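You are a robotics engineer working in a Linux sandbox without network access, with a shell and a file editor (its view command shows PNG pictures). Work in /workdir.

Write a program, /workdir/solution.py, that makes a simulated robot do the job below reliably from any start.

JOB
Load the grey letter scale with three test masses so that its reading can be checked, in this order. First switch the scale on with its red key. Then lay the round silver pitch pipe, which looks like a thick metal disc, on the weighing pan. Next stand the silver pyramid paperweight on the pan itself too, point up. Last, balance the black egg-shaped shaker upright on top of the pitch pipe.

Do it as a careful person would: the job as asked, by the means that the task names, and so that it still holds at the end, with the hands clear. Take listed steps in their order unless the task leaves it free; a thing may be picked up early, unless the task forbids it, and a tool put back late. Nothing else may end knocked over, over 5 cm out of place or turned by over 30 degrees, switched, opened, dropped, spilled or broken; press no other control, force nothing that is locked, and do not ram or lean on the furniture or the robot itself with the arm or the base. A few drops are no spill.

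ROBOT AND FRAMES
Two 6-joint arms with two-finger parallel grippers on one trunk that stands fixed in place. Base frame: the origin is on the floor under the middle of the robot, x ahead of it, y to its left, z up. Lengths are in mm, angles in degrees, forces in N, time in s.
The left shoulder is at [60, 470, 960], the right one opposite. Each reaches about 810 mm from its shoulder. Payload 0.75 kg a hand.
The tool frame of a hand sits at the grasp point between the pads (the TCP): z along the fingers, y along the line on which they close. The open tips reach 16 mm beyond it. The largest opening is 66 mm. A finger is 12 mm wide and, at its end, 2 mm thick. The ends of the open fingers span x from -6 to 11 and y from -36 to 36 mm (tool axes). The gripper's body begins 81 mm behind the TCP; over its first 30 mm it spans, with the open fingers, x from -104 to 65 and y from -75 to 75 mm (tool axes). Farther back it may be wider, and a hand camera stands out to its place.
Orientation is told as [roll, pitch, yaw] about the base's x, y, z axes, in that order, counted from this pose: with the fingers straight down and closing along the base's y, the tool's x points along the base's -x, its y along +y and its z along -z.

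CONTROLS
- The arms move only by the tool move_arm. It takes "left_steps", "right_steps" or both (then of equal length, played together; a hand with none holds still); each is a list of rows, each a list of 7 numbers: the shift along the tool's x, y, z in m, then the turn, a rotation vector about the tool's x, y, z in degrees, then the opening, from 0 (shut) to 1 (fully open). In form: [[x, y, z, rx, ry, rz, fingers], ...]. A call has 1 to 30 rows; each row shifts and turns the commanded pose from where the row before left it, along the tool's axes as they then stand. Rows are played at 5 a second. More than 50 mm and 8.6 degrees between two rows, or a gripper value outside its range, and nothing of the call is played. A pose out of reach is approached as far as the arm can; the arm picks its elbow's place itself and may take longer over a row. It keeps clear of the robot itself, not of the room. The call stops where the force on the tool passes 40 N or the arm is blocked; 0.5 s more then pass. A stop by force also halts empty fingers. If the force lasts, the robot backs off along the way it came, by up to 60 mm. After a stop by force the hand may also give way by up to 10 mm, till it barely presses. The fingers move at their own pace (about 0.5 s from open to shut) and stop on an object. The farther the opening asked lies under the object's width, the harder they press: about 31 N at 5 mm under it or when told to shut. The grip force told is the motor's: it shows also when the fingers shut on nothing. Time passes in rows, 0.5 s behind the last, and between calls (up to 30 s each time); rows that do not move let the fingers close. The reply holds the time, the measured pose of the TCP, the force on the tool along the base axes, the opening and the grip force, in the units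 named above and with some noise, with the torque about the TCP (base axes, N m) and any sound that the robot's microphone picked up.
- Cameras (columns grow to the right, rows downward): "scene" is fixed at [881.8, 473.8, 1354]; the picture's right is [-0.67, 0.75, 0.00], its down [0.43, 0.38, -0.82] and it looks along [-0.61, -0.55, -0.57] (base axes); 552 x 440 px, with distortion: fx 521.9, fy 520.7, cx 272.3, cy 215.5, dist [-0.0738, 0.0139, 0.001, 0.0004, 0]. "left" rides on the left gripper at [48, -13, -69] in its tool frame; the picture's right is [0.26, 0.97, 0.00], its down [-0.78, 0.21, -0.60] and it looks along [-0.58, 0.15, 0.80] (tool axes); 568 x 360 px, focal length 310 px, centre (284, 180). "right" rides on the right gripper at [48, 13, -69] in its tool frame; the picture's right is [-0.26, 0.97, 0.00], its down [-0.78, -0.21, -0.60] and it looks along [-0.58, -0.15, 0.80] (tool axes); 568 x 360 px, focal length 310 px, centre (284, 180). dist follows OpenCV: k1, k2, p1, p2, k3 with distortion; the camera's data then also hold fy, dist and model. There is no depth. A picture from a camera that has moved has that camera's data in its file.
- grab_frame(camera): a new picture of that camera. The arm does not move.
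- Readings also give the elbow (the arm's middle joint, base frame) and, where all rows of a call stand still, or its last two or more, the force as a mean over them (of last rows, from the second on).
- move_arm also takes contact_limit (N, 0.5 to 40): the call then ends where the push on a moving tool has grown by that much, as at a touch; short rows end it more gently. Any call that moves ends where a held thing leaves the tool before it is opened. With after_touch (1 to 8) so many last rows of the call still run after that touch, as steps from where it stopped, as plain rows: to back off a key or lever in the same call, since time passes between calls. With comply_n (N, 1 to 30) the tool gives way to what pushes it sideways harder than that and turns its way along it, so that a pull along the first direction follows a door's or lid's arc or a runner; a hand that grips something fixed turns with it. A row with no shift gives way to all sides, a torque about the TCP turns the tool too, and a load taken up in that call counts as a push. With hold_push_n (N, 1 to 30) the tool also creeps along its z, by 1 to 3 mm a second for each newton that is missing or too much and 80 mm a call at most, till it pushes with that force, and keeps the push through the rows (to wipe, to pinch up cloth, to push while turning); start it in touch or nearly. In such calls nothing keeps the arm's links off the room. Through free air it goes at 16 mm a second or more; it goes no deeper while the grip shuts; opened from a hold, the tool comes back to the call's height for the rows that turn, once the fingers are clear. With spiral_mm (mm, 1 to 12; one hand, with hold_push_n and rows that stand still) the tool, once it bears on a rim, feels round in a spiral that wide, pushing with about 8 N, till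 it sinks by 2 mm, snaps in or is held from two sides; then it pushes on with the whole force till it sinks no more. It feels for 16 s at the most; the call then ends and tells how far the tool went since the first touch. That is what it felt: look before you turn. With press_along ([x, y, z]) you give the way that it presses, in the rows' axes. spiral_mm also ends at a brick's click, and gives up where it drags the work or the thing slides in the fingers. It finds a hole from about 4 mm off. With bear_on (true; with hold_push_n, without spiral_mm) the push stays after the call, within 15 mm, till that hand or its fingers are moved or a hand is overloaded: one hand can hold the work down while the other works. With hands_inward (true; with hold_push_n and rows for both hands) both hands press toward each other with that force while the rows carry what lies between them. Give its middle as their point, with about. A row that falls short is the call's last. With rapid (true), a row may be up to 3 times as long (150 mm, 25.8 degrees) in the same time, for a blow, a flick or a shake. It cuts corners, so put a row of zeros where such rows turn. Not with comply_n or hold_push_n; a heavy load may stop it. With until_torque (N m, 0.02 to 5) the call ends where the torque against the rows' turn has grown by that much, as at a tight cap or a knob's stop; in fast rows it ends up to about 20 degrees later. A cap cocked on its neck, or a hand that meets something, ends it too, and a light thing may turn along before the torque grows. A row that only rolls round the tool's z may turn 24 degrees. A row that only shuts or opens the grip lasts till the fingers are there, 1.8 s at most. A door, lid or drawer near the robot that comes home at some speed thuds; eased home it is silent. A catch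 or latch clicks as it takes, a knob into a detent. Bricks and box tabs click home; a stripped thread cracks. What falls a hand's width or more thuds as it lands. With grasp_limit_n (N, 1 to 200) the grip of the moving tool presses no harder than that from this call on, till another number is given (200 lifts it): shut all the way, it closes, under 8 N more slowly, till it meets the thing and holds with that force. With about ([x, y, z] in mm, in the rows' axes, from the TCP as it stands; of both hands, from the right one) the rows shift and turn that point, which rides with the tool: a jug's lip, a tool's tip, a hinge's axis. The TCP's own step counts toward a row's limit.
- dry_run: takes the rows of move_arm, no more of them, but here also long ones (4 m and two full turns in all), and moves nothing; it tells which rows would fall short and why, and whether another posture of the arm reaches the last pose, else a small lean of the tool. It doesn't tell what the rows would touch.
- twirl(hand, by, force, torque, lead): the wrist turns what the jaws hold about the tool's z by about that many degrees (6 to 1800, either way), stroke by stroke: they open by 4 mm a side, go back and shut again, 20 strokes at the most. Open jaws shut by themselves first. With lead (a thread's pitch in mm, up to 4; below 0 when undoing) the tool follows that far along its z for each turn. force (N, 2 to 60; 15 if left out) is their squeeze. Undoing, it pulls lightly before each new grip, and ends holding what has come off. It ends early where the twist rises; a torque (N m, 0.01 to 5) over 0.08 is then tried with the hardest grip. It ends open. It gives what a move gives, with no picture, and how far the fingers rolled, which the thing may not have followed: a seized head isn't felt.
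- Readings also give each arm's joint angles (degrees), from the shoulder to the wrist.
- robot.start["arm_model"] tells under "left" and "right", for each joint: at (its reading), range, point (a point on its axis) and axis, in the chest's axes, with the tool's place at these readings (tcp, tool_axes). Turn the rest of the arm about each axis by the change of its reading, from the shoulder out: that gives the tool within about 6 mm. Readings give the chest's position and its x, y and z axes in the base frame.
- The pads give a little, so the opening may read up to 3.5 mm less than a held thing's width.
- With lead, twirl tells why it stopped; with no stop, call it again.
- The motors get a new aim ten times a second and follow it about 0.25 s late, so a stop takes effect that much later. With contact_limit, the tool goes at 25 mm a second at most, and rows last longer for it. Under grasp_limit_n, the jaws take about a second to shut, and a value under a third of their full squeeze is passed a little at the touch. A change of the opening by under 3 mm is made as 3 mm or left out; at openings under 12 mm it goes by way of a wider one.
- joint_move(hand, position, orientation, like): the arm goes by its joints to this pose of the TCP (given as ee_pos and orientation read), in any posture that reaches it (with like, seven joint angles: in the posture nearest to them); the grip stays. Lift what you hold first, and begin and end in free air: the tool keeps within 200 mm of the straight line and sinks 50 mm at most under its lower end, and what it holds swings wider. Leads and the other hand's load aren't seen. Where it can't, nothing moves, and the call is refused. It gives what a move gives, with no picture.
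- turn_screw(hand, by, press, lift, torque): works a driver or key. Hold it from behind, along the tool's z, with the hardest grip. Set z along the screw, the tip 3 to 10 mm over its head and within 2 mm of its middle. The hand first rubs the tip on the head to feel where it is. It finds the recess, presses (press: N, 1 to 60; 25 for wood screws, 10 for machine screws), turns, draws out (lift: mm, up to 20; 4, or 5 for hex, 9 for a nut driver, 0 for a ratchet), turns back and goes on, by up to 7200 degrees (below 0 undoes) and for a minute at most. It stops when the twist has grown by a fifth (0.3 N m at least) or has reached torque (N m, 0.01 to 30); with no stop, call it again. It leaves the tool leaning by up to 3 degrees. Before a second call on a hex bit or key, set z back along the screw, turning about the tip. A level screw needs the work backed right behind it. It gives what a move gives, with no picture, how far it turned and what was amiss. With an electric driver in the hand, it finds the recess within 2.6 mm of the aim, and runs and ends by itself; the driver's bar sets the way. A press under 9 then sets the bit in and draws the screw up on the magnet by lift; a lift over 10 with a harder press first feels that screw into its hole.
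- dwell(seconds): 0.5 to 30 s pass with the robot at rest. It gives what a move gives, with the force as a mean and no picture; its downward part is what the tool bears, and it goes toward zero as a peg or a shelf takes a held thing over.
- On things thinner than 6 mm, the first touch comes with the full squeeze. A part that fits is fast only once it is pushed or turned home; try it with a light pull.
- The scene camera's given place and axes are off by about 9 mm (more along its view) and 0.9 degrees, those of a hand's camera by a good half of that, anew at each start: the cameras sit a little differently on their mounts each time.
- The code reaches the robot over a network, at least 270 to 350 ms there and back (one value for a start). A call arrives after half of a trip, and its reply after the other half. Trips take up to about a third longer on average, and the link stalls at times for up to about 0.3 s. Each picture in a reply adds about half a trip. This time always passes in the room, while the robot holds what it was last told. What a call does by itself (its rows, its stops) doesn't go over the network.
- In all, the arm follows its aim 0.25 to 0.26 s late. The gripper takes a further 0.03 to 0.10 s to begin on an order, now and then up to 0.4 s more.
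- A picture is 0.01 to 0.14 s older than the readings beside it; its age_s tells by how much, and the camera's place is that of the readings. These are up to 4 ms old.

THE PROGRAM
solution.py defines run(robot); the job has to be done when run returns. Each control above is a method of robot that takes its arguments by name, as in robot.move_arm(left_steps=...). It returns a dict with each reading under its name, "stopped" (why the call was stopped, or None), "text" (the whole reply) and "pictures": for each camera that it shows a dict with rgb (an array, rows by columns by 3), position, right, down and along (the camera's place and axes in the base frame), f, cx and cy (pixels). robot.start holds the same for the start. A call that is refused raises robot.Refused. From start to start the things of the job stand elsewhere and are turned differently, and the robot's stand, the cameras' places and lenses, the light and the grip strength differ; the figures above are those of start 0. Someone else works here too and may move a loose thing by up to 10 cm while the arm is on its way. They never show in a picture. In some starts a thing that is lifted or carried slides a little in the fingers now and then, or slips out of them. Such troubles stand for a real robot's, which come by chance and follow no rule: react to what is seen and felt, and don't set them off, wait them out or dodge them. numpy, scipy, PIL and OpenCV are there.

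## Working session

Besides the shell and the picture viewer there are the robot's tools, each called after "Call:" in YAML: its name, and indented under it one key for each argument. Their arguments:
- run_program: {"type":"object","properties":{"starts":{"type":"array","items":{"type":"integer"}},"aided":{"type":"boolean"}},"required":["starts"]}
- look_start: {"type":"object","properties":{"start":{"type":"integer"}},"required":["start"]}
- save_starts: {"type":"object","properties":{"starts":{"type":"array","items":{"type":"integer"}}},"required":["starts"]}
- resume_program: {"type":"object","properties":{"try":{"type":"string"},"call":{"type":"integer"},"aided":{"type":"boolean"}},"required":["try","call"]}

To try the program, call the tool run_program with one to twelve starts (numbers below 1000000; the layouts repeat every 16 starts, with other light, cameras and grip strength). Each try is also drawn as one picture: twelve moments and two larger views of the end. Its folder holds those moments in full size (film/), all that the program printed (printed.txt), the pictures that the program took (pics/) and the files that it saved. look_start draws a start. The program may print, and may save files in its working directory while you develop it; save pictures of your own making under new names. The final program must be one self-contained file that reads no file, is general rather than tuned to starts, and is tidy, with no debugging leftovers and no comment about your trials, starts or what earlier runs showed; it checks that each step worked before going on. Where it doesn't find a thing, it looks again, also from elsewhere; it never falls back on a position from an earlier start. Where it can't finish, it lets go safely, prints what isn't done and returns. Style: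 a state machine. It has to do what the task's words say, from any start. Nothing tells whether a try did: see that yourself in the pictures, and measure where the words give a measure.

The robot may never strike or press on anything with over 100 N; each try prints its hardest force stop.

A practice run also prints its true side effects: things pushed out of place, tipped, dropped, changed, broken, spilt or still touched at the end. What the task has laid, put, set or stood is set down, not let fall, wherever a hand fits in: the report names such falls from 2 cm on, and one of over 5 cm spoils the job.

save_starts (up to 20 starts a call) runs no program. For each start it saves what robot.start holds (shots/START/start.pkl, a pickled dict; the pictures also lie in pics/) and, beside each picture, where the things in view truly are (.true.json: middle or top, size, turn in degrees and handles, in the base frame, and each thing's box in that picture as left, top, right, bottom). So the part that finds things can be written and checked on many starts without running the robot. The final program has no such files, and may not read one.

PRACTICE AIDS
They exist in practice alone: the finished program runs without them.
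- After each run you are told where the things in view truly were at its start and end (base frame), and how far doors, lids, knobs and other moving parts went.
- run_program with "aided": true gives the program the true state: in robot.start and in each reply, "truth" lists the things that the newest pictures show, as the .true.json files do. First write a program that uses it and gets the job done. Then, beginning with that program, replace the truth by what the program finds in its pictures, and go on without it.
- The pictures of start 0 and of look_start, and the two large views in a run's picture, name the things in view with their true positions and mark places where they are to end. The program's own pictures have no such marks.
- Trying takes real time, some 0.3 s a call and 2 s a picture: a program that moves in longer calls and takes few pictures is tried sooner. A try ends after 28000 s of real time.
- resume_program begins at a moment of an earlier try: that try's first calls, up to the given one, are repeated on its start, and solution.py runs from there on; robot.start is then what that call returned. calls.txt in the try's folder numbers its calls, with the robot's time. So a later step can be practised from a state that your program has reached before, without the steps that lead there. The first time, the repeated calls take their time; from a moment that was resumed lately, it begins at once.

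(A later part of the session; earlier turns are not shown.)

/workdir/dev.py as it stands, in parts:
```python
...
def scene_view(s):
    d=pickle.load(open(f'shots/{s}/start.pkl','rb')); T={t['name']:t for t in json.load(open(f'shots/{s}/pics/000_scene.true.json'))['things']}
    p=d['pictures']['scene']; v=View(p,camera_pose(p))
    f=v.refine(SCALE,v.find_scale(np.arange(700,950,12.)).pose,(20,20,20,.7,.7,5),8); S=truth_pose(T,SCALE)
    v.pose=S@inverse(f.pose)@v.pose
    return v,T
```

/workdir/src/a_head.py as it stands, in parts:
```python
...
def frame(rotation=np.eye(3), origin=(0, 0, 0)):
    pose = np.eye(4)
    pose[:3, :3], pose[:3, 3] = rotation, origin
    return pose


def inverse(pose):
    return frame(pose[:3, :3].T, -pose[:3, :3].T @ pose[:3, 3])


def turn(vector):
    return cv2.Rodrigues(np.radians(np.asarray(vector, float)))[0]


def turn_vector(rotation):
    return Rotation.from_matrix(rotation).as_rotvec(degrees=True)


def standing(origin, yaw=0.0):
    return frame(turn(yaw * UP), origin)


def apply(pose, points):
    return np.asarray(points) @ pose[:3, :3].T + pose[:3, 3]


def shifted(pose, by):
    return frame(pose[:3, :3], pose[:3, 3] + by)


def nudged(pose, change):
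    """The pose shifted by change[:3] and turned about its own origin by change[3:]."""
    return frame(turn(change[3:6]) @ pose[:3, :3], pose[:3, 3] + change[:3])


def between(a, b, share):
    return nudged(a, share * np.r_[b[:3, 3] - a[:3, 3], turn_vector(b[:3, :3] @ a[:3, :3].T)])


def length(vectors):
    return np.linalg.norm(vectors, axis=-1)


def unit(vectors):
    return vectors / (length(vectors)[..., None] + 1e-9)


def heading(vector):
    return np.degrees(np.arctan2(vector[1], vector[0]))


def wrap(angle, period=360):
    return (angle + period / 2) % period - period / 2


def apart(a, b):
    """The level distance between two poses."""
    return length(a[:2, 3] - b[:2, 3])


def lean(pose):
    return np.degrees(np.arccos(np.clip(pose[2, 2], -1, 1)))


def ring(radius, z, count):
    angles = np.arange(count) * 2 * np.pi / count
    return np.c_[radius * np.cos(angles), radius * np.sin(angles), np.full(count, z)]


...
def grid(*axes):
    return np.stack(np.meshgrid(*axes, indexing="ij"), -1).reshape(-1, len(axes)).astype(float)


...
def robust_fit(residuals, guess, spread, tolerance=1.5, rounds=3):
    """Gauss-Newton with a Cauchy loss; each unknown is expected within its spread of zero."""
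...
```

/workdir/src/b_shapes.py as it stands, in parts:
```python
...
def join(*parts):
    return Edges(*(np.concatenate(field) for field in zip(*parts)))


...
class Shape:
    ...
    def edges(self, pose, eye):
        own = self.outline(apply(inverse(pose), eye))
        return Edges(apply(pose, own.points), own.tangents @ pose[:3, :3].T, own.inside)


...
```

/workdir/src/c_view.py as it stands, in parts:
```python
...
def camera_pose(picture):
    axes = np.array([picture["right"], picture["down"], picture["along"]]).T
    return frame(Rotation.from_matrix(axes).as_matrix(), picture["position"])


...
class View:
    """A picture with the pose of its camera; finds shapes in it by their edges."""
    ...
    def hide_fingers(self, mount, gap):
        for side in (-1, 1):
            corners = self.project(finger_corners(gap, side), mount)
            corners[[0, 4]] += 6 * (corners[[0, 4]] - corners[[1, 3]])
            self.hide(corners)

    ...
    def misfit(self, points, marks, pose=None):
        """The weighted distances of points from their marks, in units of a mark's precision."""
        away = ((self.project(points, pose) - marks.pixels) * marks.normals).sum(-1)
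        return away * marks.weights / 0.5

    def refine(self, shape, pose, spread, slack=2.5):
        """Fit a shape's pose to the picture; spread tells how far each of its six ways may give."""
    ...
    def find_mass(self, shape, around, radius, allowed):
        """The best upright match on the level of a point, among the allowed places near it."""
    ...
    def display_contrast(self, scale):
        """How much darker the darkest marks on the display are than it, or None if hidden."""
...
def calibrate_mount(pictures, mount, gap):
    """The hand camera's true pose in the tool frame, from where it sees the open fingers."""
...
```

View /workdir/tmp/a.png

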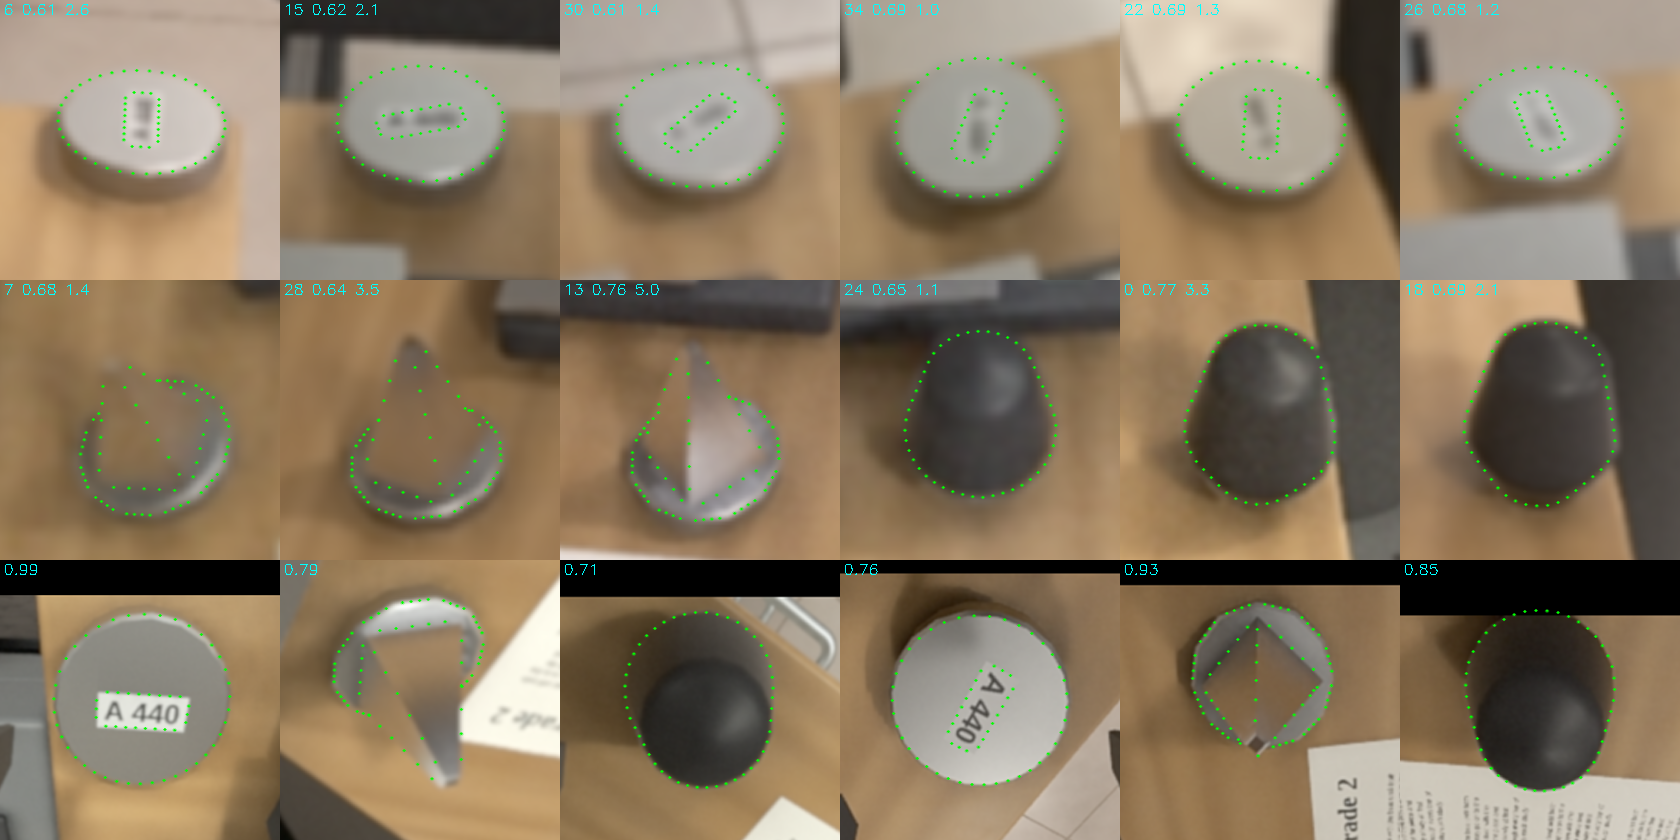

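```bash
cd /workdir && cat > src/d_arm.py <<'E'
# ---------------------------------------------------------------------------- the arm

class Trouble(Exception):
    """A step did not work."""


def hand_axes(yaw, tilt):
    """Fingers that close level and lean by tilt from straight down toward the heading yaw."""
    return turn((0, 0, yaw)) @ turn((0, -tilt, 0)) @ FINGERS_DOWN


class Arm:
    """One arm, moved by true poses: it allows for its joints' offsets, sag and friction."""
    JOINTS = [0, 1, 3, 4, 5, 6]
    SHOULDER, ELBOW, WRIST = 1, 2, 4
    # How far a joint's command has to lead it: always, and on top of that the way it moves.
    SAG = np.array([0, -1.15, -0.25, 0, -0.05, 0])
    FRICTION = np.array([0.2, 0.95, 0.45, 0.18, 0.35, 0.3])

    def __init__(self, robot, side):
        self.robot, self.side = robot, side
        model = robot.start["arm_model"][side]
        chest = frame(np.array(robot.start["chest axes"]).T, robot.start["chest position"])
        self.home = np.array(model["at"])[self.JOINTS]
        self.pivots = apply(chest, np.array(model["point"])[self.JOINTS])
        self.axes = unit(np.array(model["axis"])[self.JOINTS] @ chest[:3, :3].T)
        tool_axes = Rotation.from_matrix(chest[:3, :3] @ np.array(model["tool_axes"]).T)
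        self.home_pose = frame(tool_axes.as_matrix(), apply(chest, model["tcp"]))
        self.shoulder, elbow, wrist = self.pivots[[self.SHOULDER, self.ELBOW, self.WRIST]]
        self.span = length(elbow - self.shoulder) + length(wrist - elbow)
        self.wrist = apply(inverse(self.home_pose), wrist)
        self.offsets = np.zeros(9)  # of the six joints and of the tool
        self.sag, self.friction = self.SAG.copy(), self.FRICTION.copy()
        self.drift = np.zeros(6)  # the way each joint moved last, from -1 to 1
        self.command = None
        self.opening = 1.0
        self.read(robot.start)
        self.mount = inverse(self.read_pose) @ camera_pose(robot.start["pictures"][side])

    def chain(self, joints):
        """The tool's pose at these joint angles, and its Jacobian per degree."""
        link, axes, pivots = np.eye(4), [], []
        for axis, pivot, angle in zip(self.axes, self.pivots, joints - self.home):
            axes.append(link[:3, :3] @ axis)
            pivots.append(apply(link, pivot))
            rotation = turn(axis * angle)
            link = link @ frame(rotation, pivot - rotation @ pivot)
        pose = link @ self.home_pose
        return pose, np.c_[np.radians(np.cross(axes, pose[:3, 3] - pivots)), axes].T

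    def solve(self, pose, joints):
        for _ in range(40):
            now, jacobian = self.chain(joints)
            miss = np.r_[pose[:3, 3] - now[:3, 3], turn_vector(pose[:3, :3] @ now[:3, :3].T)]
            if length(miss) < 1e-3:
                return joints
            step = np.linalg.solve(jacobian.T @ jacobian + 1e-4 * np.eye(6), jacobian.T @ miss)
            joints = joints + step * min(1, 10 / np.abs(step).max())
        raise Trouble("a pose is out of reach")

    def true_pose(self, joints, offsets):
        return self.chain(joints + offsets[:6])[0] @ frame(origin=offsets[6:9])

    def joints_for(self, pose, near):
        bare = pose @ frame(origin=-self.offsets[6:])
        return self.solve(bare, near + self.offsets[:6]) - self.offsets[:6]

    @property
    def pose(self):
        return self.true_pose(self.joints, self.offsets)

    @property
    def tips(self):
        return apply(self.pose, TIPS)

    def spare_reach(self, pose):
        return self.span - length(apply(pose, self.wrist) - self.shoulder)

    def within_reach(self, pose, spare=22):
        """The pose, leaning outward about its finger tips as far as the reach demands."""
        tips = apply(pose, TIPS)
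        outward = turn(np.cross(unit((tips - self.shoulder) * FLAT), UP))
        while self.spare_reach(pose) < spare and lean(pose) > 115:
            pose = frame(outward, tips - outward @ tips) @ pose
        return pose

    def read(self, reply):
        angles = Rotation.from_euler("xyz", reply[f"{self.side}_orientation"], degrees=True)
        self.read_pose = frame(angles.as_matrix() @ FINGERS_DOWN, reply[f"{self.side}_ee_pos"])
        self.joints = np.array(reply[f"{self.side}_joint angles"])[self.JOINTS]
        if self.spare_reach(self.read_pose) > 3:  # the pose is told more finely than the joints
            self.joints = self.solve(self.read_pose, self.joints)
        self.gap = reply[f"{self.side}_finger_gap"]

    def anchor(self):
        """Command a known pose, for rows only count from the pose that was last commanded."""
        pose = shifted(self.read_pose, 15 * UP)
        angles = Rotation.from_matrix(pose[:3, :3] @ FINGERS_DOWN).as_euler("xyz", degrees=True)
        try:
            self.read(self.robot.joint_move(hand=self.side, position=pose[:3, 3].tolist(),
                                            orientation=angles.tolist()))
            self.command = pose
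        except self.robot.Refused:
            self.command = self.chain(self.joints + self.sag)[0]
        self.drift[:] = 0

    def play(self, commands, rest=2):
        """Send commanded poses as rows, then stand still for some rows."""
        rows = []
        for command in commands:
            step = inverse(self.command) @ command
            spin = turn_vector(step[:3, :3])
            count = int(max(length(step[:3, 3]) / 48, length(spin) / 8)) + 1
            rows += [[*(turn(-spin * i / count) @ step[:3, 3] / count / 1000).tolist(),
                      *(spin / count).tolist(), self.opening] for i in range(count)]
            self.command = command
        rows += [[0.0] * 6 + [self.opening]] * rest
        for first in range(0, len(rows), 30):
            reply = self.robot.move_arm(**{f"{self.side}_steps": rows[first:first + 30]})
            self.read(reply)
            if reply["stopped"]:
                self.anchor()
                raise Trouble(f"the arm was stopped ({reply['stopped']})")

    def move(self, *waypoints, speed=150):
        """Go through true poses on straight lines at a speed in mm/s."""
        commands, joints, last = [], self.joints, self.pose
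        drift = self.drift
        for waypoint in waypoints:
            step = inverse(last) @ waypoint
            way = max(length(step[:3, 3]), 3 * length(turn_vector(step[:3, :3])))
            count = int(5 * way / speed) + 1
            for i in range(count):
                pose = self.within_reach(between(last, waypoint, (i + 1) / count), 8)
                before, joints = joints, self.joints_for(pose, joints)
                drift = np.clip(drift + 20 * (joints - before), -1, 1)
                commands.append(self.chain(joints + self.sag + self.friction * drift)[0])
            last = waypoint
        self.drift = drift
        self.play(commands)

    def settle(self, *waypoints, speed=150, within=4.0):
        """Move through free air, and learn the shoulder's sag and friction from the miss."""
        goal = waypoints[-1]
        for _ in range(3):
            self.move(*waypoints, speed=speed)
            miss = self.pose[:3, 3] - goal[:3, 3]
            lag = np.degrees(miss[2] / length((goal[:3, 3] - self.shoulder) * FLAT))
            lag, way = np.clip(lag, -0.8, 0.8), self.drift[self.SHOULDER]
            if abs(way) == 1:
                self.sag[self.SHOULDER] = np.clip(self.sag[self.SHOULDER] + 0.55 * lag, -2.8, 0)
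                self.friction[self.SHOULDER] = np.clip(
                    self.friction[self.SHOULDER] + 0.3 * lag * way, 0.2, 1.8)
            if length(miss) <= within:
                return
            waypoints, speed = (goal,), 60

    def sink(self, depth):
        """Command the hand lower and return how far it really went."""
        before = self.tips[2]
        self.play([shifted(self.command, -depth * UP * share) for share in (0.5, 1)])
        return before - self.tips[2]

    def touch_down(self, limit):
        """Lower the hand in small steps till something bears it; False if nothing does."""
        start, held_back = self.tips[2], 0.0
        while start - self.tips[2] < limit:
            sunk = self.sink(3.0)
            held_back = held_back + 3.0 - sunk if sunk < 1.3 else 0.0
            if held_back > 3.5:
                return True
        return False

    def grip(self, opening):
        self.opening = opening
        self.play([], rest=4)

    def picture(self):
        return self.robot.grab_frame(camera=self.side)["pictures"][self.side]

    def view(self):
        view = View(self.picture(), self.pose @ self.mount)
        view.hide_fingers(self.mount, self.gap)
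        return view

    def looking_at(self, point, distance, lowest, tilt=0, roll=0):
        """A pose, not under a height, from which a point shows just ahead of the finger tips."""
        sight = unit(TIPS + (6, 0, 0) - self.mount[:3, 3])
        for tilt in range(tilt, 61):
            for farther in np.arange(distance, distance + 200, 10):
                origin = point
                for _ in range(3):
                    axes = hand_axes(heading(origin - self.shoulder), tilt) @ turn((0, 0, roll))
                    origin = point - axes @ (self.mount[:3, 3] + farther * sight)
                if origin[2] >= lowest:
                    break
            pose = frame(axes, origin)
            outreach = length((apply(pose, [self.wrist, TIPS]) - self.shoulder) * FLAT).min()
            if origin[2] >= lowest and self.spare_reach(pose) > 22 and outreach > 170:
                return pose
        return None


E
cat > src/e_plan.py <<'E'
# ---------------------------------------------------------------------------- planning

Grasp = namedtuple("Grasp", "cost tilt pose")


def hand_balls(mount):
    """The open hand as balls (x, y, z, radius) in the tool frame."""
    finger = [(4, 35, 12, 5), (-2, 38, 0, 5), (9, 38, 0, 5), (-8, 43, -20, 9), (10, 43, -20, 9),
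              (-15, 50, -45, 13), (12, 50, -45, 13), (-20, 57, -70, 16), (12, 57, -70, 16)]
    body = [(x, y, -97, 16) for x in (-25, 0, 25) for y in (12, 36, 60)]
    body += [(x, 10, -97, 16) for x in (-88, -58, 48)]
    half = np.array(finger + body, float)
    return np.vstack([half, half * (1, -1, 1, 1), np.r_[apply(mount, (0, 0, -10)), 19]])


def mass_balls(shape):
    levels = np.arange(4, shape.height, 14)
    radii = np.interp(levels, shape.profile[:, 1], shape.profile[:, 0])
    middles = np.vstack([ring(r - 4, z, 12) for r, z in zip(radii, levels)])
    return np.c_[middles, np.full(len(middles), 4)]


def carried(pose, balls):
    return np.c_[apply(pose, balls[:, :3]), balls[:, 3]]


def distance_from(shape, pose, points):
    """About how far each point is from a shape."""
    own = apply(inverse(pose), points)
    if shape is SCALE:
        boxes = (((0, 0, -17), (85, 69, 17)), ((0, -94, -20), (85, 26, 13)))
        beyond = np.array([np.abs(own - middle) - half for middle, half in boxes])
        return (length(np.maximum(beyond, 0)) + np.minimum(beyond.max(-1), 0)).min(0)
    levels = np.linspace(0, shape.height, 10)
    radii = np.interp(levels, shape.profile[:, 1], shape.profile[:, 0])
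    aside = np.maximum(length(own[:, :2])[:, None] - radii, 0)
    return np.hypot(aside, own[:, 2:] - levels).min(1)


def clearance(balls, obstacles):
    return min(((distance_from(shape, pose, balls[:, :3]) - balls[:, 3]).min()
                for shape, pose in obstacles.items()), default=np.inf)


def crowding(room):
    """The cost of passing something this closely."""
    return 0.25 * max(18 - room, 0) ** 2


def grasp_pose(shape, foot, yaw, tilt):
    """The hand round the widest part of a mass that stands on a point."""
    level, floor = {PIPE: (7, 2.5), PAPERWEIGHT: (4, 0.5), SHAKER: (21.5, 10)}[shape]
    slant = np.radians(tilt)
    depth = (level - floor - 5 * np.sin(slant)) / np.cos(slant)
    axes = hand_axes(yaw, tilt)
    return frame(axes, foot + level * UP - axes @ (TIPS - depth * UP))


def drawn_back(pose, rise):
    """The pose drawn back along its fingers till it is higher by rise."""
    return shifted(pose, pose[:3, 2] * rise / pose[2, 2])


class Planner:
    """Chooses grasps, places on the pan and ways, by reach and by room round the hand."""
    TILTS = range(0, 52, 3)

    def __init__(self, arm):
        self.arm = arm
        self.hand = hand_balls(arm.mount)

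    def pose_cost(self, pose, rise, obstacles):
        spare = self.arm.spare_reach(shifted(pose, rise * UP))
        if spare < 11:
            return np.inf
        balls = np.vstack([carried(p, self.hand) for p in
                           (pose, drawn_back(pose, 25), drawn_back(pose, 50))])
        twist = wrap(heading(-pose[:3, 0]) - heading(pose[:3, 3] - self.arm.shoulder))
        return (0.03 * max(36 - spare, 0) ** 2 + 0.08 * abs(twist)
                + crowding(clearance(balls, obstacles)))

    def grasps(self, shape, foot, rise, obstacles, yaws=None):
        """For each tilt, the best grasp of a mass on a point."""
        outward = heading(foot - self.arm.shoulder)
        yaws = outward + np.arange(-90, 91, 15) if yaws is None else yaws
        best = []
        for tilt in self.TILTS:
            poses = [grasp_pose(shape, foot, yaw, tilt) for yaw in yaws
                     if abs(wrap(yaw - outward)) <= 105]
            costs = [self.pose_cost(pose, rise, obstacles) for pose in poses]
            best.append(Grasp(min(costs) + 0.5 * tilt, tilt, poses[int(np.argmin(costs))]))
        return best

    def pick_ups(self, shape, pose, rise, obstacles):
        flats = heading(pose[:3, 0]) + np.arange(15, 360, 30) if shape is PAPERWEIGHT else None
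        return self.grasps(shape, pose[:3, 3], rise, obstacles, flats)

    def transfers(self, shape, pose, goal, obstacles):
        """Grasps, the best first, whose tilt serves to pick a mass up and to set it on a goal."""
        picks = self.pick_ups(shape, pose, max(goal[2] - pose[2, 3], 0) + 15, obstacles)
        places = self.grasps(shape, goal, 15, obstacles)
        both = [pick._replace(cost=pick.cost + place.cost) for pick, place in zip(picks, places)]
        return sorted((grasp for grasp in both if grasp.cost < np.inf), key=lambda g: g.cost)

    def pan_spots(self, places, pipe_spot=None):
        """Spots for the pipe and the paperweight in the scale's frame, side by side on the pan."""
        scale = places[SCALE]
        spots = grid((-42, 42), (-22, 0, 22), [0])

        def cost(pair):
            pipe, weight = (standing(apply(scale, spot)) for spot in pair)
            total = 0.1 * (abs(pair[0][1]) + abs(pair[1][1])) + crowding(apart(pipe, weight) - 66)
            for shape, goal, obstacles in ((PIPE, pipe, {}), (PAPERWEIGHT, weight, {PIPE: pipe}),
                                           (SHAKER, shifted(pipe, PIPE.height * UP),
                                            {PAPERWEIGHT: weight})):
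                total += min(g.cost for g in self.grasps(shape, goal[:3, 3], 15, obstacles))
                total += 0.15 * apart(places.get(shape, goal), goal)
            return total

        return min(((a, b) for a in (spots if pipe_spot is None else [pipe_spot]) for b in spots
                    if a[0] * b[0] <= 0), key=cost)

    def set_down_pose(self, held, goal, obstacles):
        """The hand's pose that has the mass it holds as upright as can be on a goal."""
        now = self.arm.pose
        own = inverse(held)
        options = []
        for slant in (0, 2, 4, 7, 10, 14, 18):
            for twist in range(-90, 91, 10):
                yaw = heading(goal - self.arm.shoulder) + twist
                pose = standing(goal, yaw) @ frame(turn((0, -slant, 0))) @ standing(
                    (0, 0, 0), -heading(-own[:3, 0])) @ own
                options.append((self.pose_cost(pose, 15, obstacles) + 4 * slant
                                + 0.03 * abs(wrap(yaw - heading(-now[:3, 0]))), pose))
        cost, pose = min(options, key=lambda option: option[0])
        if cost == np.inf:
            raise Trouble("the place to set it down is out of reach")
        return pose

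    def way(self, shape, held, start, end, obstacles):
        """Waypoints that carry a mass round what stands about, or else over it."""
        balls = np.vstack([self.hand, carried(held, mass_balls(shape))])
        masses = {other: pose for other, pose in obstacles.items() if other is not SCALE}
        aside = np.cross(UP, unit((end[:3, 3] - start[:3, 3]) * FLAT))
        ways = [[shifted(between(start, end, share), aside * offset), end]
                for share in (0.1, 0.3, 0.5, 0.7, 0.9) for offset in range(-120, 121, 15)]
        ways += [[shifted(start, rise * UP), shifted(end, rise * UP), end] for rise in (25, 50, 85)]

        def cost(way):
            legs = list(zip([start] + way, way))
            poses = [between(a, b, share) for a, b in legs for share in np.linspace(0.1, 1, 10)]
            if min(self.arm.spare_reach(pose) for pose in way) < 9:
                return np.inf
            rooms = np.array([clearance(carried(pose, balls), masses) for pose in poses])
            return (sum(0.15 * length((b[:3, 3] - a[:3, 3]) * (1, 1, 3)) for a, b in legs)
                    + 3 * crowding(rooms.min()) + np.mean([crowding(room - 6) for room in rooms]))

        return min([[end]] + ways, key=cost)


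E
cat > src/f_job.py <<'E'
# ---------------------------------------------------------------------------- the job

class Job:
    """The state machine.  Each state is a method that returns the next state."""
    SURE, LIKELY = 0.68, 0.55  # scores of a match

    def __init__(self, robot):
        self.robot = robot
        self.arms = [Arm(robot, side) for side in ("left", "right")]
        self.arm = self.planner = None
        self.scene_pose = camera_pose(robot.start["pictures"]["scene"])
        self.places = {}
        self.spots = {}
        self.switched_on = False
        self.loaded = []
        self.mass = self.grasp = self.held = None

    @property
    def scale(self):
        return self.places[SCALE]

    @property
    def desk(self):
        return self.scale[2, 3] - SCALE.height

    def scene_view(self):
        return View(self.robot.grab_frame(camera="scene")["pictures"]["scene"], self.scene_pose)

    def obstacles(self):
        return {shape: pose for shape, pose in self.places.items() if shape is not self.mass}

    def safe_height(self):
        tops = [pose[2, 3] + shape.height for shape, pose in self.places.items()
                if shape is not SCALE]
        return max(tops + [self.desk + PAPERWEIGHT.height]) + 45

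    def travel(self, *waypoints, within=8.0):
        """Take the empty hand up, over everything and down through the waypoints."""
        ends = [self.arm.within_reach(shifted(pose, max(self.safe_height() - pose[2, 3], 0) * UP))
                for pose in (self.arm.pose, waypoints[0])]
        near = apart(self.arm.pose, waypoints[0]) < 25
        self.arm.settle(*([] if near else ends), *waypoints, within=within)

    def park(self, arm):
        outward = unit((arm.pose[:3, 3] - arm.shoulder) * FLAT)
        rest = frame(hand_axes(heading(outward), 0), arm.shoulder + 250 * outward + 150 * UP)
        arm.settle(arm.within_reach(shifted(arm.pose, 40 * UP)), rest, within=30)

    def beside_scale(self, points):
        return distance_from(SCALE, self.scale, points + 5 * UP) > 15

    def goal(self, shape):
        if shape is SHAKER:
            return apply(self.places[PIPE], PIPE.height * UP)
        return apply(self.scale, self.spots[shape])

    def find_scale(self):
        for arm in self.arms:
            arm.anchor()
            self.park(arm)
        heights = self.arms[0].shoulder[2] + np.arange(-300, 0, 12.0)
        view = self.scene_view()
        found = view.refine(SCALE, view.find_scale(heights).pose, (20, 20, 20, 0.7, 0.7, 5), 8)
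        self.seen_scale = found.pose
        self.first_view = view
        self.places[SCALE] = standing(found.pose[:3, 3], heading(found.pose[:3, 0]))
        front = apply(self.scale, (-40, -90, 0))
        self.arm = min(self.arms, key=lambda arm: length(front - arm.shoulder))
        return self.calibrate

    def calibrate(self):
        arm, shots = self.arm, []
        middle = apply(self.scale, (0, -25, 0))
        for distance, tilt, roll in ((330, -20, 0), (300, 0, 20), (250, -20, -20), (210, 0, -10), (210, -15, 15)):
            pose = arm.looking_at(middle, distance, self.safe_height() + 15, tilt, roll)
            if pose is not None:
                arm.settle(pose, within=20)
                shots.append((arm.picture(), arm.joints))
        mount = calibrate_mount([picture for picture, _ in shots], arm.mount, arm.gap)
        arm.mount = mount.pose
        sights = []
        for picture, joints in shots:
            view = View(picture, arm.true_pose(joints, arm.offsets) @ arm.mount)
            view.hide_fingers(arm.mount, arm.gap)
            found = view.find_scale(self.scale[2, 3] + np.arange(-48, 49, 6.0))
            for slack in (10, 4):
                found = view.refine(SCALE, found.pose, (20, 20, 20, 5, 5, 5), slack)
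            note("scale", found.score)
            if found.score > 0.75:
                sights.append((view, joints, view.marks(SCALE.edges(found.pose, view.eye), 2)))

        def scale_at(x):
            return nudged(self.scale, np.r_[x[9:12], 0, 0, x[12]])

        def misfits(x):
            points = apply(scale_at(x), SCALE.all_edges.points)
            return np.concatenate([view.misfit(points, marks, arm.true_pose(joints, x) @ arm.mount) / 3
                                   for view, joints, marks in sights])

        x = np.r_[arm.offsets, np.zeros(4)]
        for tolerance in (100, 3, 0.7):
            x = robust_fit(misfits, x, (0.8, 0.6, 0.8, 3, 2, 3, 1.5, 1.5, 1.5, 30, 30, 30, 3), tolerance)
        note("calib", mount.score, x, np.abs(misfits(x)).mean())
        arm.offsets, self.places[SCALE] = x[:9], scale_at(x)
        self.scene_pose = self.scale @ inverse(self.seen_scale) @ self.scene_pose
        self.planner = Planner(arm)
        view = self.first_view
        view.pose = self.scene_pose
        for shape in MASSES:
            found = view.find_mass(shape, apply(self.scale, -SCALE.height * UP), 400, self.beside_scale)
            note(shape.name, found.score, found.pose[:3, 3])
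            self.places[shape] = found.pose
        self.spots[PIPE], self.spots[PAPERWEIGHT] = self.planner.pan_spots(self.places)
        note(self.spots.values())
        return self.switch_on

    def read_display(self):
        point = apply(self.scale, SCALE.display.mean(0) + (25, 0, 0))
        self.travel(self.arm.looking_at(point, 190, self.safe_height(), -15))
        view = self.arm.view()
        found = view.refine(SCALE, self.scale, (3, 3, 1, 0.3, 0.3, 1), 4)
        note("display", found.score, found.pose[:3, 3] - self.scale[:3, 3], view.display_contrast(found.pose))
        return view.display_contrast(found.pose)

    def switch_on(self):
        arm = self.arm
        self.read_display()
        key = apply(self.scale, SCALE.key)
        axes = hand_axes(heading(key - arm.shoulder), 0)
        pose = arm.within_reach(frame(axes, key + 15 * UP - axes @ TIPS), 35)
        arm.opening = 0.0
        self.travel(pose, within=2.5)
        arm.view()
        arm.move(shifted(pose, -13 * UP), speed=30)
        for _ in range(9):
            arm.sink(3.0)
            note("key", arm.tips - key)
        arm.move(shifted(pose, 15 * UP), speed=60)
        arm.opening = 1.0
        self.read_display()
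        return self.choose

    def choose(self):
        left = [shape for shape in MASSES if shape not in self.loaded]
        if not left:
            self.park(self.arm)
            self.scene_view()
            return None
        self.mass = left[0]
        return self.approach

    def approach(self):
        arm, shape = self.arm, self.mass
        pose = self.places[shape]
        grasp = self.planner.transfers(shape, pose, self.goal(shape), self.obstacles())[0]
        note("grasp", shape.name, grasp.cost, grasp.tilt, heading(-grasp.pose[:3, 0]))
        over = drawn_back(grasp.pose, 85)
        self.travel(arm.within_reach(shifted(over, 25 * unit(over[:3, 0] * FLAT))))
        view = arm.view()
        self.scene_view()
        found = view.find_mass(shape, pose[:3, 3], 130, self.beside_scale)
        note("seen", found.score, found.pose[:3, 3] - pose[:3, 3])
        if found.score < self.LIKELY:
            raise Trouble("lost")
        self.places[shape] = found.pose
        if apart(found.pose, pose) > 15:
            return self.approach
        self.grasp = self.planner.transfers(shape, found.pose, self.goal(shape), self.obstacles())[0]
        return self.take

    def take(self):
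        arm, shape = self.arm, self.mass
        yaw = heading(-self.grasp.pose[:3, 0])
        pose = self.grasp.pose
        for _ in range(4):
            arm.settle(drawn_back(pose, 26), speed=80, within=5)
            found = arm.view().refine(shape, self.places[shape], (5, 5, 1.5, 0.01, 0.01, 5), 4)
            note("fine", found.score, found.pose[:3, 3] - self.places[shape][:3, 3])
            self.places[shape] = found.pose
            pose = grasp_pose(shape, found.pose[:3, 3], yaw, self.grasp.tilt)
            off = apply(inverse(pose), arm.tips)[1]
            note("off", off)
            if abs(off) < 1.2:
                break
        arm.move(drawn_back(pose, 6), pose, speed=30)
        note("down", arm.tips - apply(pose, TIPS))
        if shape is not SHAKER:
            note(arm.touch_down(12), arm.tips - apply(pose, TIPS))
        arm.view()
        arm.grip(0.0)
        note("gap", arm.gap, arm.tips - apply(pose, TIPS))
        found = arm.view().refine(shape, self.places[shape], (5, 5, 1.5, 0.5, 0.5, 5), 4)
        self.held = inverse(arm.pose) @ found.pose
        note("held", found.score, self.held[:3, 3], lean(found.pose))
        return self.carry

    def check_hold(self):
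        arm = self.arm
        found = arm.view().refine(self.mass, arm.pose @ self.held, (3, 3, 3, 4, 4, 4), 4)
        held = inverse(arm.pose) @ found.pose
        note("hold", arm.gap, found.score, held[:3, 3] - self.held[:3, 3], turn_vector(held[:3, :3] @ self.held[:3, :3].T), found.pose[:3, 3])
        if arm.gap < 40:
            raise Trouble("dropped")

    def carry(self):
        arm, shape = self.arm, self.mass
        goal = self.goal(shape)
        rise = goal[2] + 13 - (arm.pose @ self.held)[2, 3]
        start = shifted(arm.pose, rise * UP)
        arm.settle(start, speed=50)
        self.check_hold()
        end = self.planner.set_down_pose(self.held, goal, self.obstacles())
        way = self.planner.way(shape, self.held, start, shifted(end, 13 * UP), self.obstacles())
        arm.settle(*way, speed=70)
        self.check_hold()
        arm.move(end, speed=25)
        note("place", arm.pose[:3, 3] - end[:3, 3])
        note(arm.touch_down(12), arm.pose[:3, 3] - end[:3, 3])
        self.check_hold()
        self.places[shape] = standing(goal, heading((arm.pose @ self.held)[:3, 0]))
        arm.grip(1.0)
        note("open", arm.pose[:3, 3] - end[:3, 3])
        out = drawn_back(arm.pose, 85)
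        arm.move(shifted(arm.pose, 6 * UP), arm.within_reach(out), speed=60)
        arm.settle(arm.within_reach(shifted(out, 25 * unit(out[:3, 0] * FLAT))), within=10)
        found = arm.view().find_mass(shape, goal, 25, lambda points: True)
        note("placed", found.score, found.pose[:3, 3] - goal)
        self.places[shape] = found.pose
        self.loaded.append(shape)
        return self.choose

    def run(self):
        state = self.find_scale
        while state:
            state = state()


def run(robot):
    Job(robot).run()
E
cat > devtail.py <<'E'


# ======== development recorder (not part of the final program)
import pickle as _pk, traceback as _tb, builtins as _bi
_LOG=[]; _VIEWS=[]; _NOTES=[]; _JOB=[None]; _TRUTH={}
np.set_printoptions(linewidth=200,suppress=True,precision=1)
def note(*a):
    _NOTES.append('[%d] '%len(_LOG)+' '.join('%.2f'%x if isinstance(x,(float,np.floating)) else str(x) for x in a))
def print(*a): note('PRINT',*a); _bi.print(*a)
class _Rec:
    def __init__(s,r): s._r=r; s.start=r.start; s.Refused=r.Refused; _LOG.append(('start',{},r.start,None)); s._t(r.start)
    def _t(s,r):
        for t in r.get('truth') or []: _TRUTH[t['name']]=t
    def __getattr__(s,n):
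        def f(**k):
            r=getattr(s._r,n)(**k); s._t(r); j=_JOB[0]
            _LOG.append((n,k,r,None if j is None or j.arm is None else dict(cmd=j.arm.command,sag=j.arm.sag.copy(),fr=j.arm.friction.copy(),drift=j.arm.drift.copy(),off=j.arm.offsets.copy())))
            extra=[l for l in r['text'].split('\n') if not l.startswith(('left','right','time','chest','taken'))]
            if extra and n!='dry_run': note('TEXT',extra)
            return r
        return f
_vi=View.__init__
def _init(s,picture,pose):
    _vi(s,picture,pose); j=_JOB[0]
    if picture['rgb'].dtype==np.uint8:
        import sys
        fr=sys._getframe(1); names=[]
        while fr and len(names)<5: names.append(fr.f_code.co_name); fr=fr.f_back
        _VIEWS.append((s,picture,len(_LOG),dict(_TRUTH),{k.name:v.copy() for k,v in j.places.items()},names,j.mass and j.mass.name))
View.__init__=_init
def run(robot):
    j=_JOB[0]=Job(_Rec(robot))
    try: j.run()
    except Exception: print(_tb.format_exc()[-700:])
    finally:
        _pk.dump(dict(log=_LOG,views=[dict(pic=p,pose=v.pose,free=v.free>0,call=c,truth=t,places=pl,by=by,mass=m) for v,p,c,t,pl,by,m in _VIEWS],scale=j.places.get(SCALE),side=j.arm and j.arm.side,mount=j.arm and j.arm.mount),open('log.pkl','wb'))
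        open('notes.txt','w').write('\n'.join(_NOTES)+'\n')
E
cat > build.sh <<'E'
#!/bin/bash
cd /workdir
if [ "$1" = final ]; then cat src/*.py | grep -v '^ *note(' > solution.py; else cat src/*.py devtail.py > solution.py; fi
python3 -c "import solution"
E
chmod +x build.sh; ./build.sh
```

```text
(no output)
```

Call:
run_program:
  starts: [7]
  aided: true

```text
start 7: the program ran to its end; ended at 49 s after 29 calls; force stops 1, the hardest at 48 N; side effects: letter scale power is still touched; picture: runs/007_start7/film.png
truly, at the start (base frame, mm): letter scale power key middle [383.0, -213.0, 822.0], slid to -0.0 (shut 0.0, open 3.0); pitch pipe middle [278.0, -223.0, 806.0], turned -19.0 degrees; letter scale weighing pan top [416.0, -308.0, 831.0], turned 179.0 degrees; pyramid paperweight middle [558.0, -408.0, 834.0], turned -56.0 degrees; tall hand shaker middle [549.0, -138.0, 832.0], turned 89.0 degrees; letter scale pan middle [416.0, -308.0, 829.0], slid to -0.0 (shut -1.0, open 6.0); internet router pairing key middle [401.0, -500.0, 832.0], slid to -0.0 (shut 0.0, open 3.0); internet router power switch middle [400.0, -533.0, 835.0], turned to 24.0 degrees (shut 0.0, open 24.0); internet router right aerial middle [383.0, -607.0, 880.0], turned to 0.0 degrees (shut 0.0, open 80.0); letter scale middle [416.0, -283.0, 809.0], turned 179.0 degrees; letter scale tare key middle [355.0, -212.0, 822.0], slid to -0.0 (shut 0.0, open 3.0); letter scale cord middle [305.0, -557.0, 815.0]; internet router middle [470.0, -545.0, 814.0], turned 179.0 degrees; letter scale plug middle [286.0, -685.0, 928.0], turned 179.0 degrees; internet router left aerial middle [553.0, -611.0, 880.0], turned to 0.0 degrees (shut 0.0, open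 80.0); internet router cord middle [557.0, -660.0, 820.0]
truly, at the end (base frame, mm): letter scale power key middle [383.0, -212.0, 821.0], slid to 1.3 (shut 0.0, open 3.0); letter scale weighing pan top [416.0, -308.0, 831.0], turned 179.0 degrees; pyramid paperweight middle [558.0, -408.0, 834.0], turned -56.0 degrees; tall hand shaker middle [549.0, -138.0, 832.0], turned 89.0 degrees; letter scale tare key middle [355.0, -212.0, 822.0], slid to -0.0 (shut 0.0, open 3.0); letter scale middle [416.0, -283.0, 809.0], turned 179.0 degrees; letter scale pan middle [416.0, -308.0, 829.0], slid to -0.0 (shut -1.0, open 6.0); internet router pairing key middle [401.0, -500.0, 832.0], slid to -0.0 (shut 0.0, open 3.0); counter right top drawer middle [561.0, -280.0, 619.0], slid to 0.0 (shut 0.0, open 360.0); certificate middle [677.0, -260.0, 799.0], its own corners [[754.0, -157.0, 799.0], [606.0, -152.0, 799.0], [599.0, -362.0, 800.0], [747.0, -367.0, 799.0]], 100% lying open; internet router power switch middle [400.0, -533.0, 835.0], turned to 24.0 degrees (shut 0.0, open 24.0); internet router middle [470.0, -545.0, 814.0], turned 179.0 degrees; letter scale cord middle [305.0, -557.0, 815.0]; internet router right aerial middle [383.0, -607.0, 880.0], turned to 0.0 degrees (shut 0.0, open 80.0); internet router left aerial middle [553.0, -611.0, 880.0], turned to 0.0 degrees (shut 0.0, open 80.0)
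truly, parts that move: letter scale power key slides from 0 (shut) to 3 (open) mm: -0 at the start, -0 to 3 on the way, 1.3 at the end; letter scale pan slides from -1 (shut) to 6 (open) mm: -0 at the start, -0 to -0 on the way, -0 at the end; internet router pairing key slides from 0 (shut) to 3 (open) mm: -0 at the start, -0 to -0 on the way, -0 at the end; internet router power switch turns from 0 (shut) to 24 (open) degrees: 24 at the start, 24 to 24 on the way, 24 at the end; internet router right aerial turns from 0 (shut) to 80 (open) degrees: 0 at the start, 0 to 0 on the way, 0 at the end; letter scale tare key slides from 0 (shut) to 3 (open) mm: -0 at the start, -0 to -0 on the way, -0 at the end; internet router left aerial turns from 0 (shut) to 80 (open) degrees: 0 at the start, 0 to 0 on the way, 0 at the end; counter right top drawer slides from 0 (shut) to 360 (open) mm: 0 at the start, 0 to 0 on the way, 0 at the end
e 1100, in run
    try: j.run()
         ~~~~~^^
  File "solution.py", line 1063, in run
    state = state()
  File "solution.py", line 964, in switch_on
    arm.sink(3.0)
    ~~~~~~~~^^^^^
  File "solution.py", line 626, in sink
    self.play([shifted(self.command, -depth * UP * share) for share in (0.5, 1)])
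    ~~~~~~~~~^^^^^^^^^^^^^^^^^^^^^^^^^^^^^^^^^^^^^^^^^^^^^^^^^^^^^^^^^^^^^^^^^^^^
  File "solution.py", line 588, in play
    raise Trouble(f"the arm was stopped ({reply['stopped']})")
<run_path>.Trouble: the arm was stopped (stopped in row 3 (right hand): the force on the tool passed its limit at 48 N (the readings are from after the stop); the commanded pose is now the measured one)
```

```bash
cd /workdir && cat runs/007_start7/notes.txt | head -80 && ls runs/007_start7 && wc -l src/*.py && cat build.sh devtail.py
```

```text
[16] scale 0.97
[16] scale 0.97
[16] scale 0.99
[16] scale 0.57
[16] scale 0.98
[16] calib 1.00 [  0.1   0.1  -0.4  -2.7   1.5  -0.2  -0.3  -0.1   0.7  -2.3   1.8 -13.8  -1.1] 0.10
[16] pitch pipe 0.90 [ 279.4 -226.7  799.6]
[16] paperweight 0.68 [ 553.5 -416.3  799.8]
[16] shaker 1.00 [ 549.  -146.2  799.7]
[16] dict_values([array([ 42., -22.,   0.]), array([-42.,   0.,   0.])])
[18] display 1.00 [ 0.2 -0.4 -0.3] 0.02
[22] key [-0.9  0.6 -0.1]
[23] TEXT ['heard: click']
[23] key [-0.7  0.4 -2.4]
[24] key [-0.6  0.4 -2.5]
[25] key [-0.4  0.5 -2.6]
[26] key [-0.2  0.5 -2.7]
[27] key [-0.1  0.5 -2.8]
[28] key [-0.1  0.6 -3.1]
[29] TEXT ['stops so far: 1, the hardest at 48 N', 'stopped in row 3 (right hand): the force on the tool passed its limit at 48 N (the readings are from after the stop); the commanded pose is now the measured one']
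[30] TEXT ['stops so far: 1, the hardest at 48 N']
[30] PRINT e 1100, in run
    try: j.run()
         ~~~~~^^
  File "solution.py", line 1063, in run
    state = state()
  File "solution.py", line 964, in switch_on
    arm.sink(3.0)
    ~~~~~~~~^^^^^
  File "solution.py", line 626, in sink
    self.play([shifted(self.command, -depth * UP * share) for share in (0.5, 1)])
    ~~~~~~~~~^^^^^^^^^^^^^^^^^^^^^^^^^^^^^^^^^^^^^^^^^^^^^^^^^^^^^^^^^^^^^^^^^^^^
  File "solution.py", line 588, in play
    raise Trouble(f"the arm was stopped ({reply['stopped']})")
<run_path>.Trouble: the arm was stopped (stopped in row 3 (right hand): the force on the tool passed its limit at 48 N (the readings are from after the stop); the commanded pose is now the measured one)

calls.txt
film
film.png
log.pkl
notes.txt
pics
printed.txt
solution.py
  114 src/a_head.py
  120 src/b_shapes.py
  231 src/c_view.py
  203 src/d_arm.py
  160 src/e_plan.py
  239 src/f_job.py
 1067 total
#!/bin/bash
cd /workdir
if [ "$1" = final ]; then cat src/*.py | grep -v '^ *note(' > solution.py; else cat src/*.py devtail.py > solution.py; fi
python3 -c "import solution"


# ======== development recorder (not part of the final program)
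import pickle as _pk, traceback as _tb, builtins as _bi
_LOG=[]; _VIEWS=[]; _NOTES=[]; _JOB=[None]; _TRUTH={}
np.set_printoptions(linewidth=200,suppress=True,precision=1)
def note(*a):
    _NOTES.append('[%d] '%len(_LOG)+' '.join('%.2f'%x if isinstance(x,(float,np.floating)) else str(x) for x in a))
def print(*a): note('PRINT',*a); _bi.print(*a)
class _Rec:
    def __init__(s,r): s._r=r; s.start=r.start; s.Refused=r.Refused; _LOG.append(('start',{},r.start,None)); s._t(r.start)
    def _t(s,r):
        for t in r.get('truth') or []: _TRUTH[t['name']]=t
    def __getattr__(s,n):
        def f(**k):
            r=getattr(s._r,n)(**k); s._t(r); j=_JOB[0]
            _LOG.append((n,k,r,None if j is None or j.arm is None else dict(cmd=j.arm.command,sag=j.arm.sag.copy(),fr=j.arm.friction.copy(),drift=j.arm.drift.copy(),off=j.arm.offsets.copy())))
            extra=[l for l in r['text'].split('\n') if not l.startswith(('left','right','time','chest','taken'))]
            if extra and n!='dry_run': note('TEXT',extra)
            return r
        return f
_vi=View.__init__
def _init(s,picture,pose):
    _vi(s,picture,pose); j=_JOB[0]
    if picture['rgb'].dtype==np.uint8:
        import sys
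        fr=sys._getframe(1); names=[]
        while fr and len(names)<5: names.append(fr.f_code.co_name); fr=fr.f_back
        _VIEWS.append((s,picture,len(_LOG),dict(_TRUTH),{k.name:v.copy() for k,v in j.places.items()},names,j.mass and j.mass.name))
View.__init__=_init
def run(robot):
    j=_JOB[0]=Job(_Rec(robot))
    try: j.run()
    except Exception: print(_tb.format_exc()[-700:])
    finally:
        _pk.dump(dict(log=_LOG,views=[dict(pic=p,pose=v.pose,free=v.free>0,call=c,truth=t,places=pl,by=by,mass=m) for v,p,c,t,pl,by,m in _VIEWS],scale=j.places.get(SCALE),side=j.arm and j.arm.side,mount=j.arm and j.arm.mount),open('log.pkl','wb'))
        open('notes.txt','w').write('\n'.join(_NOTES)+'\n')
```

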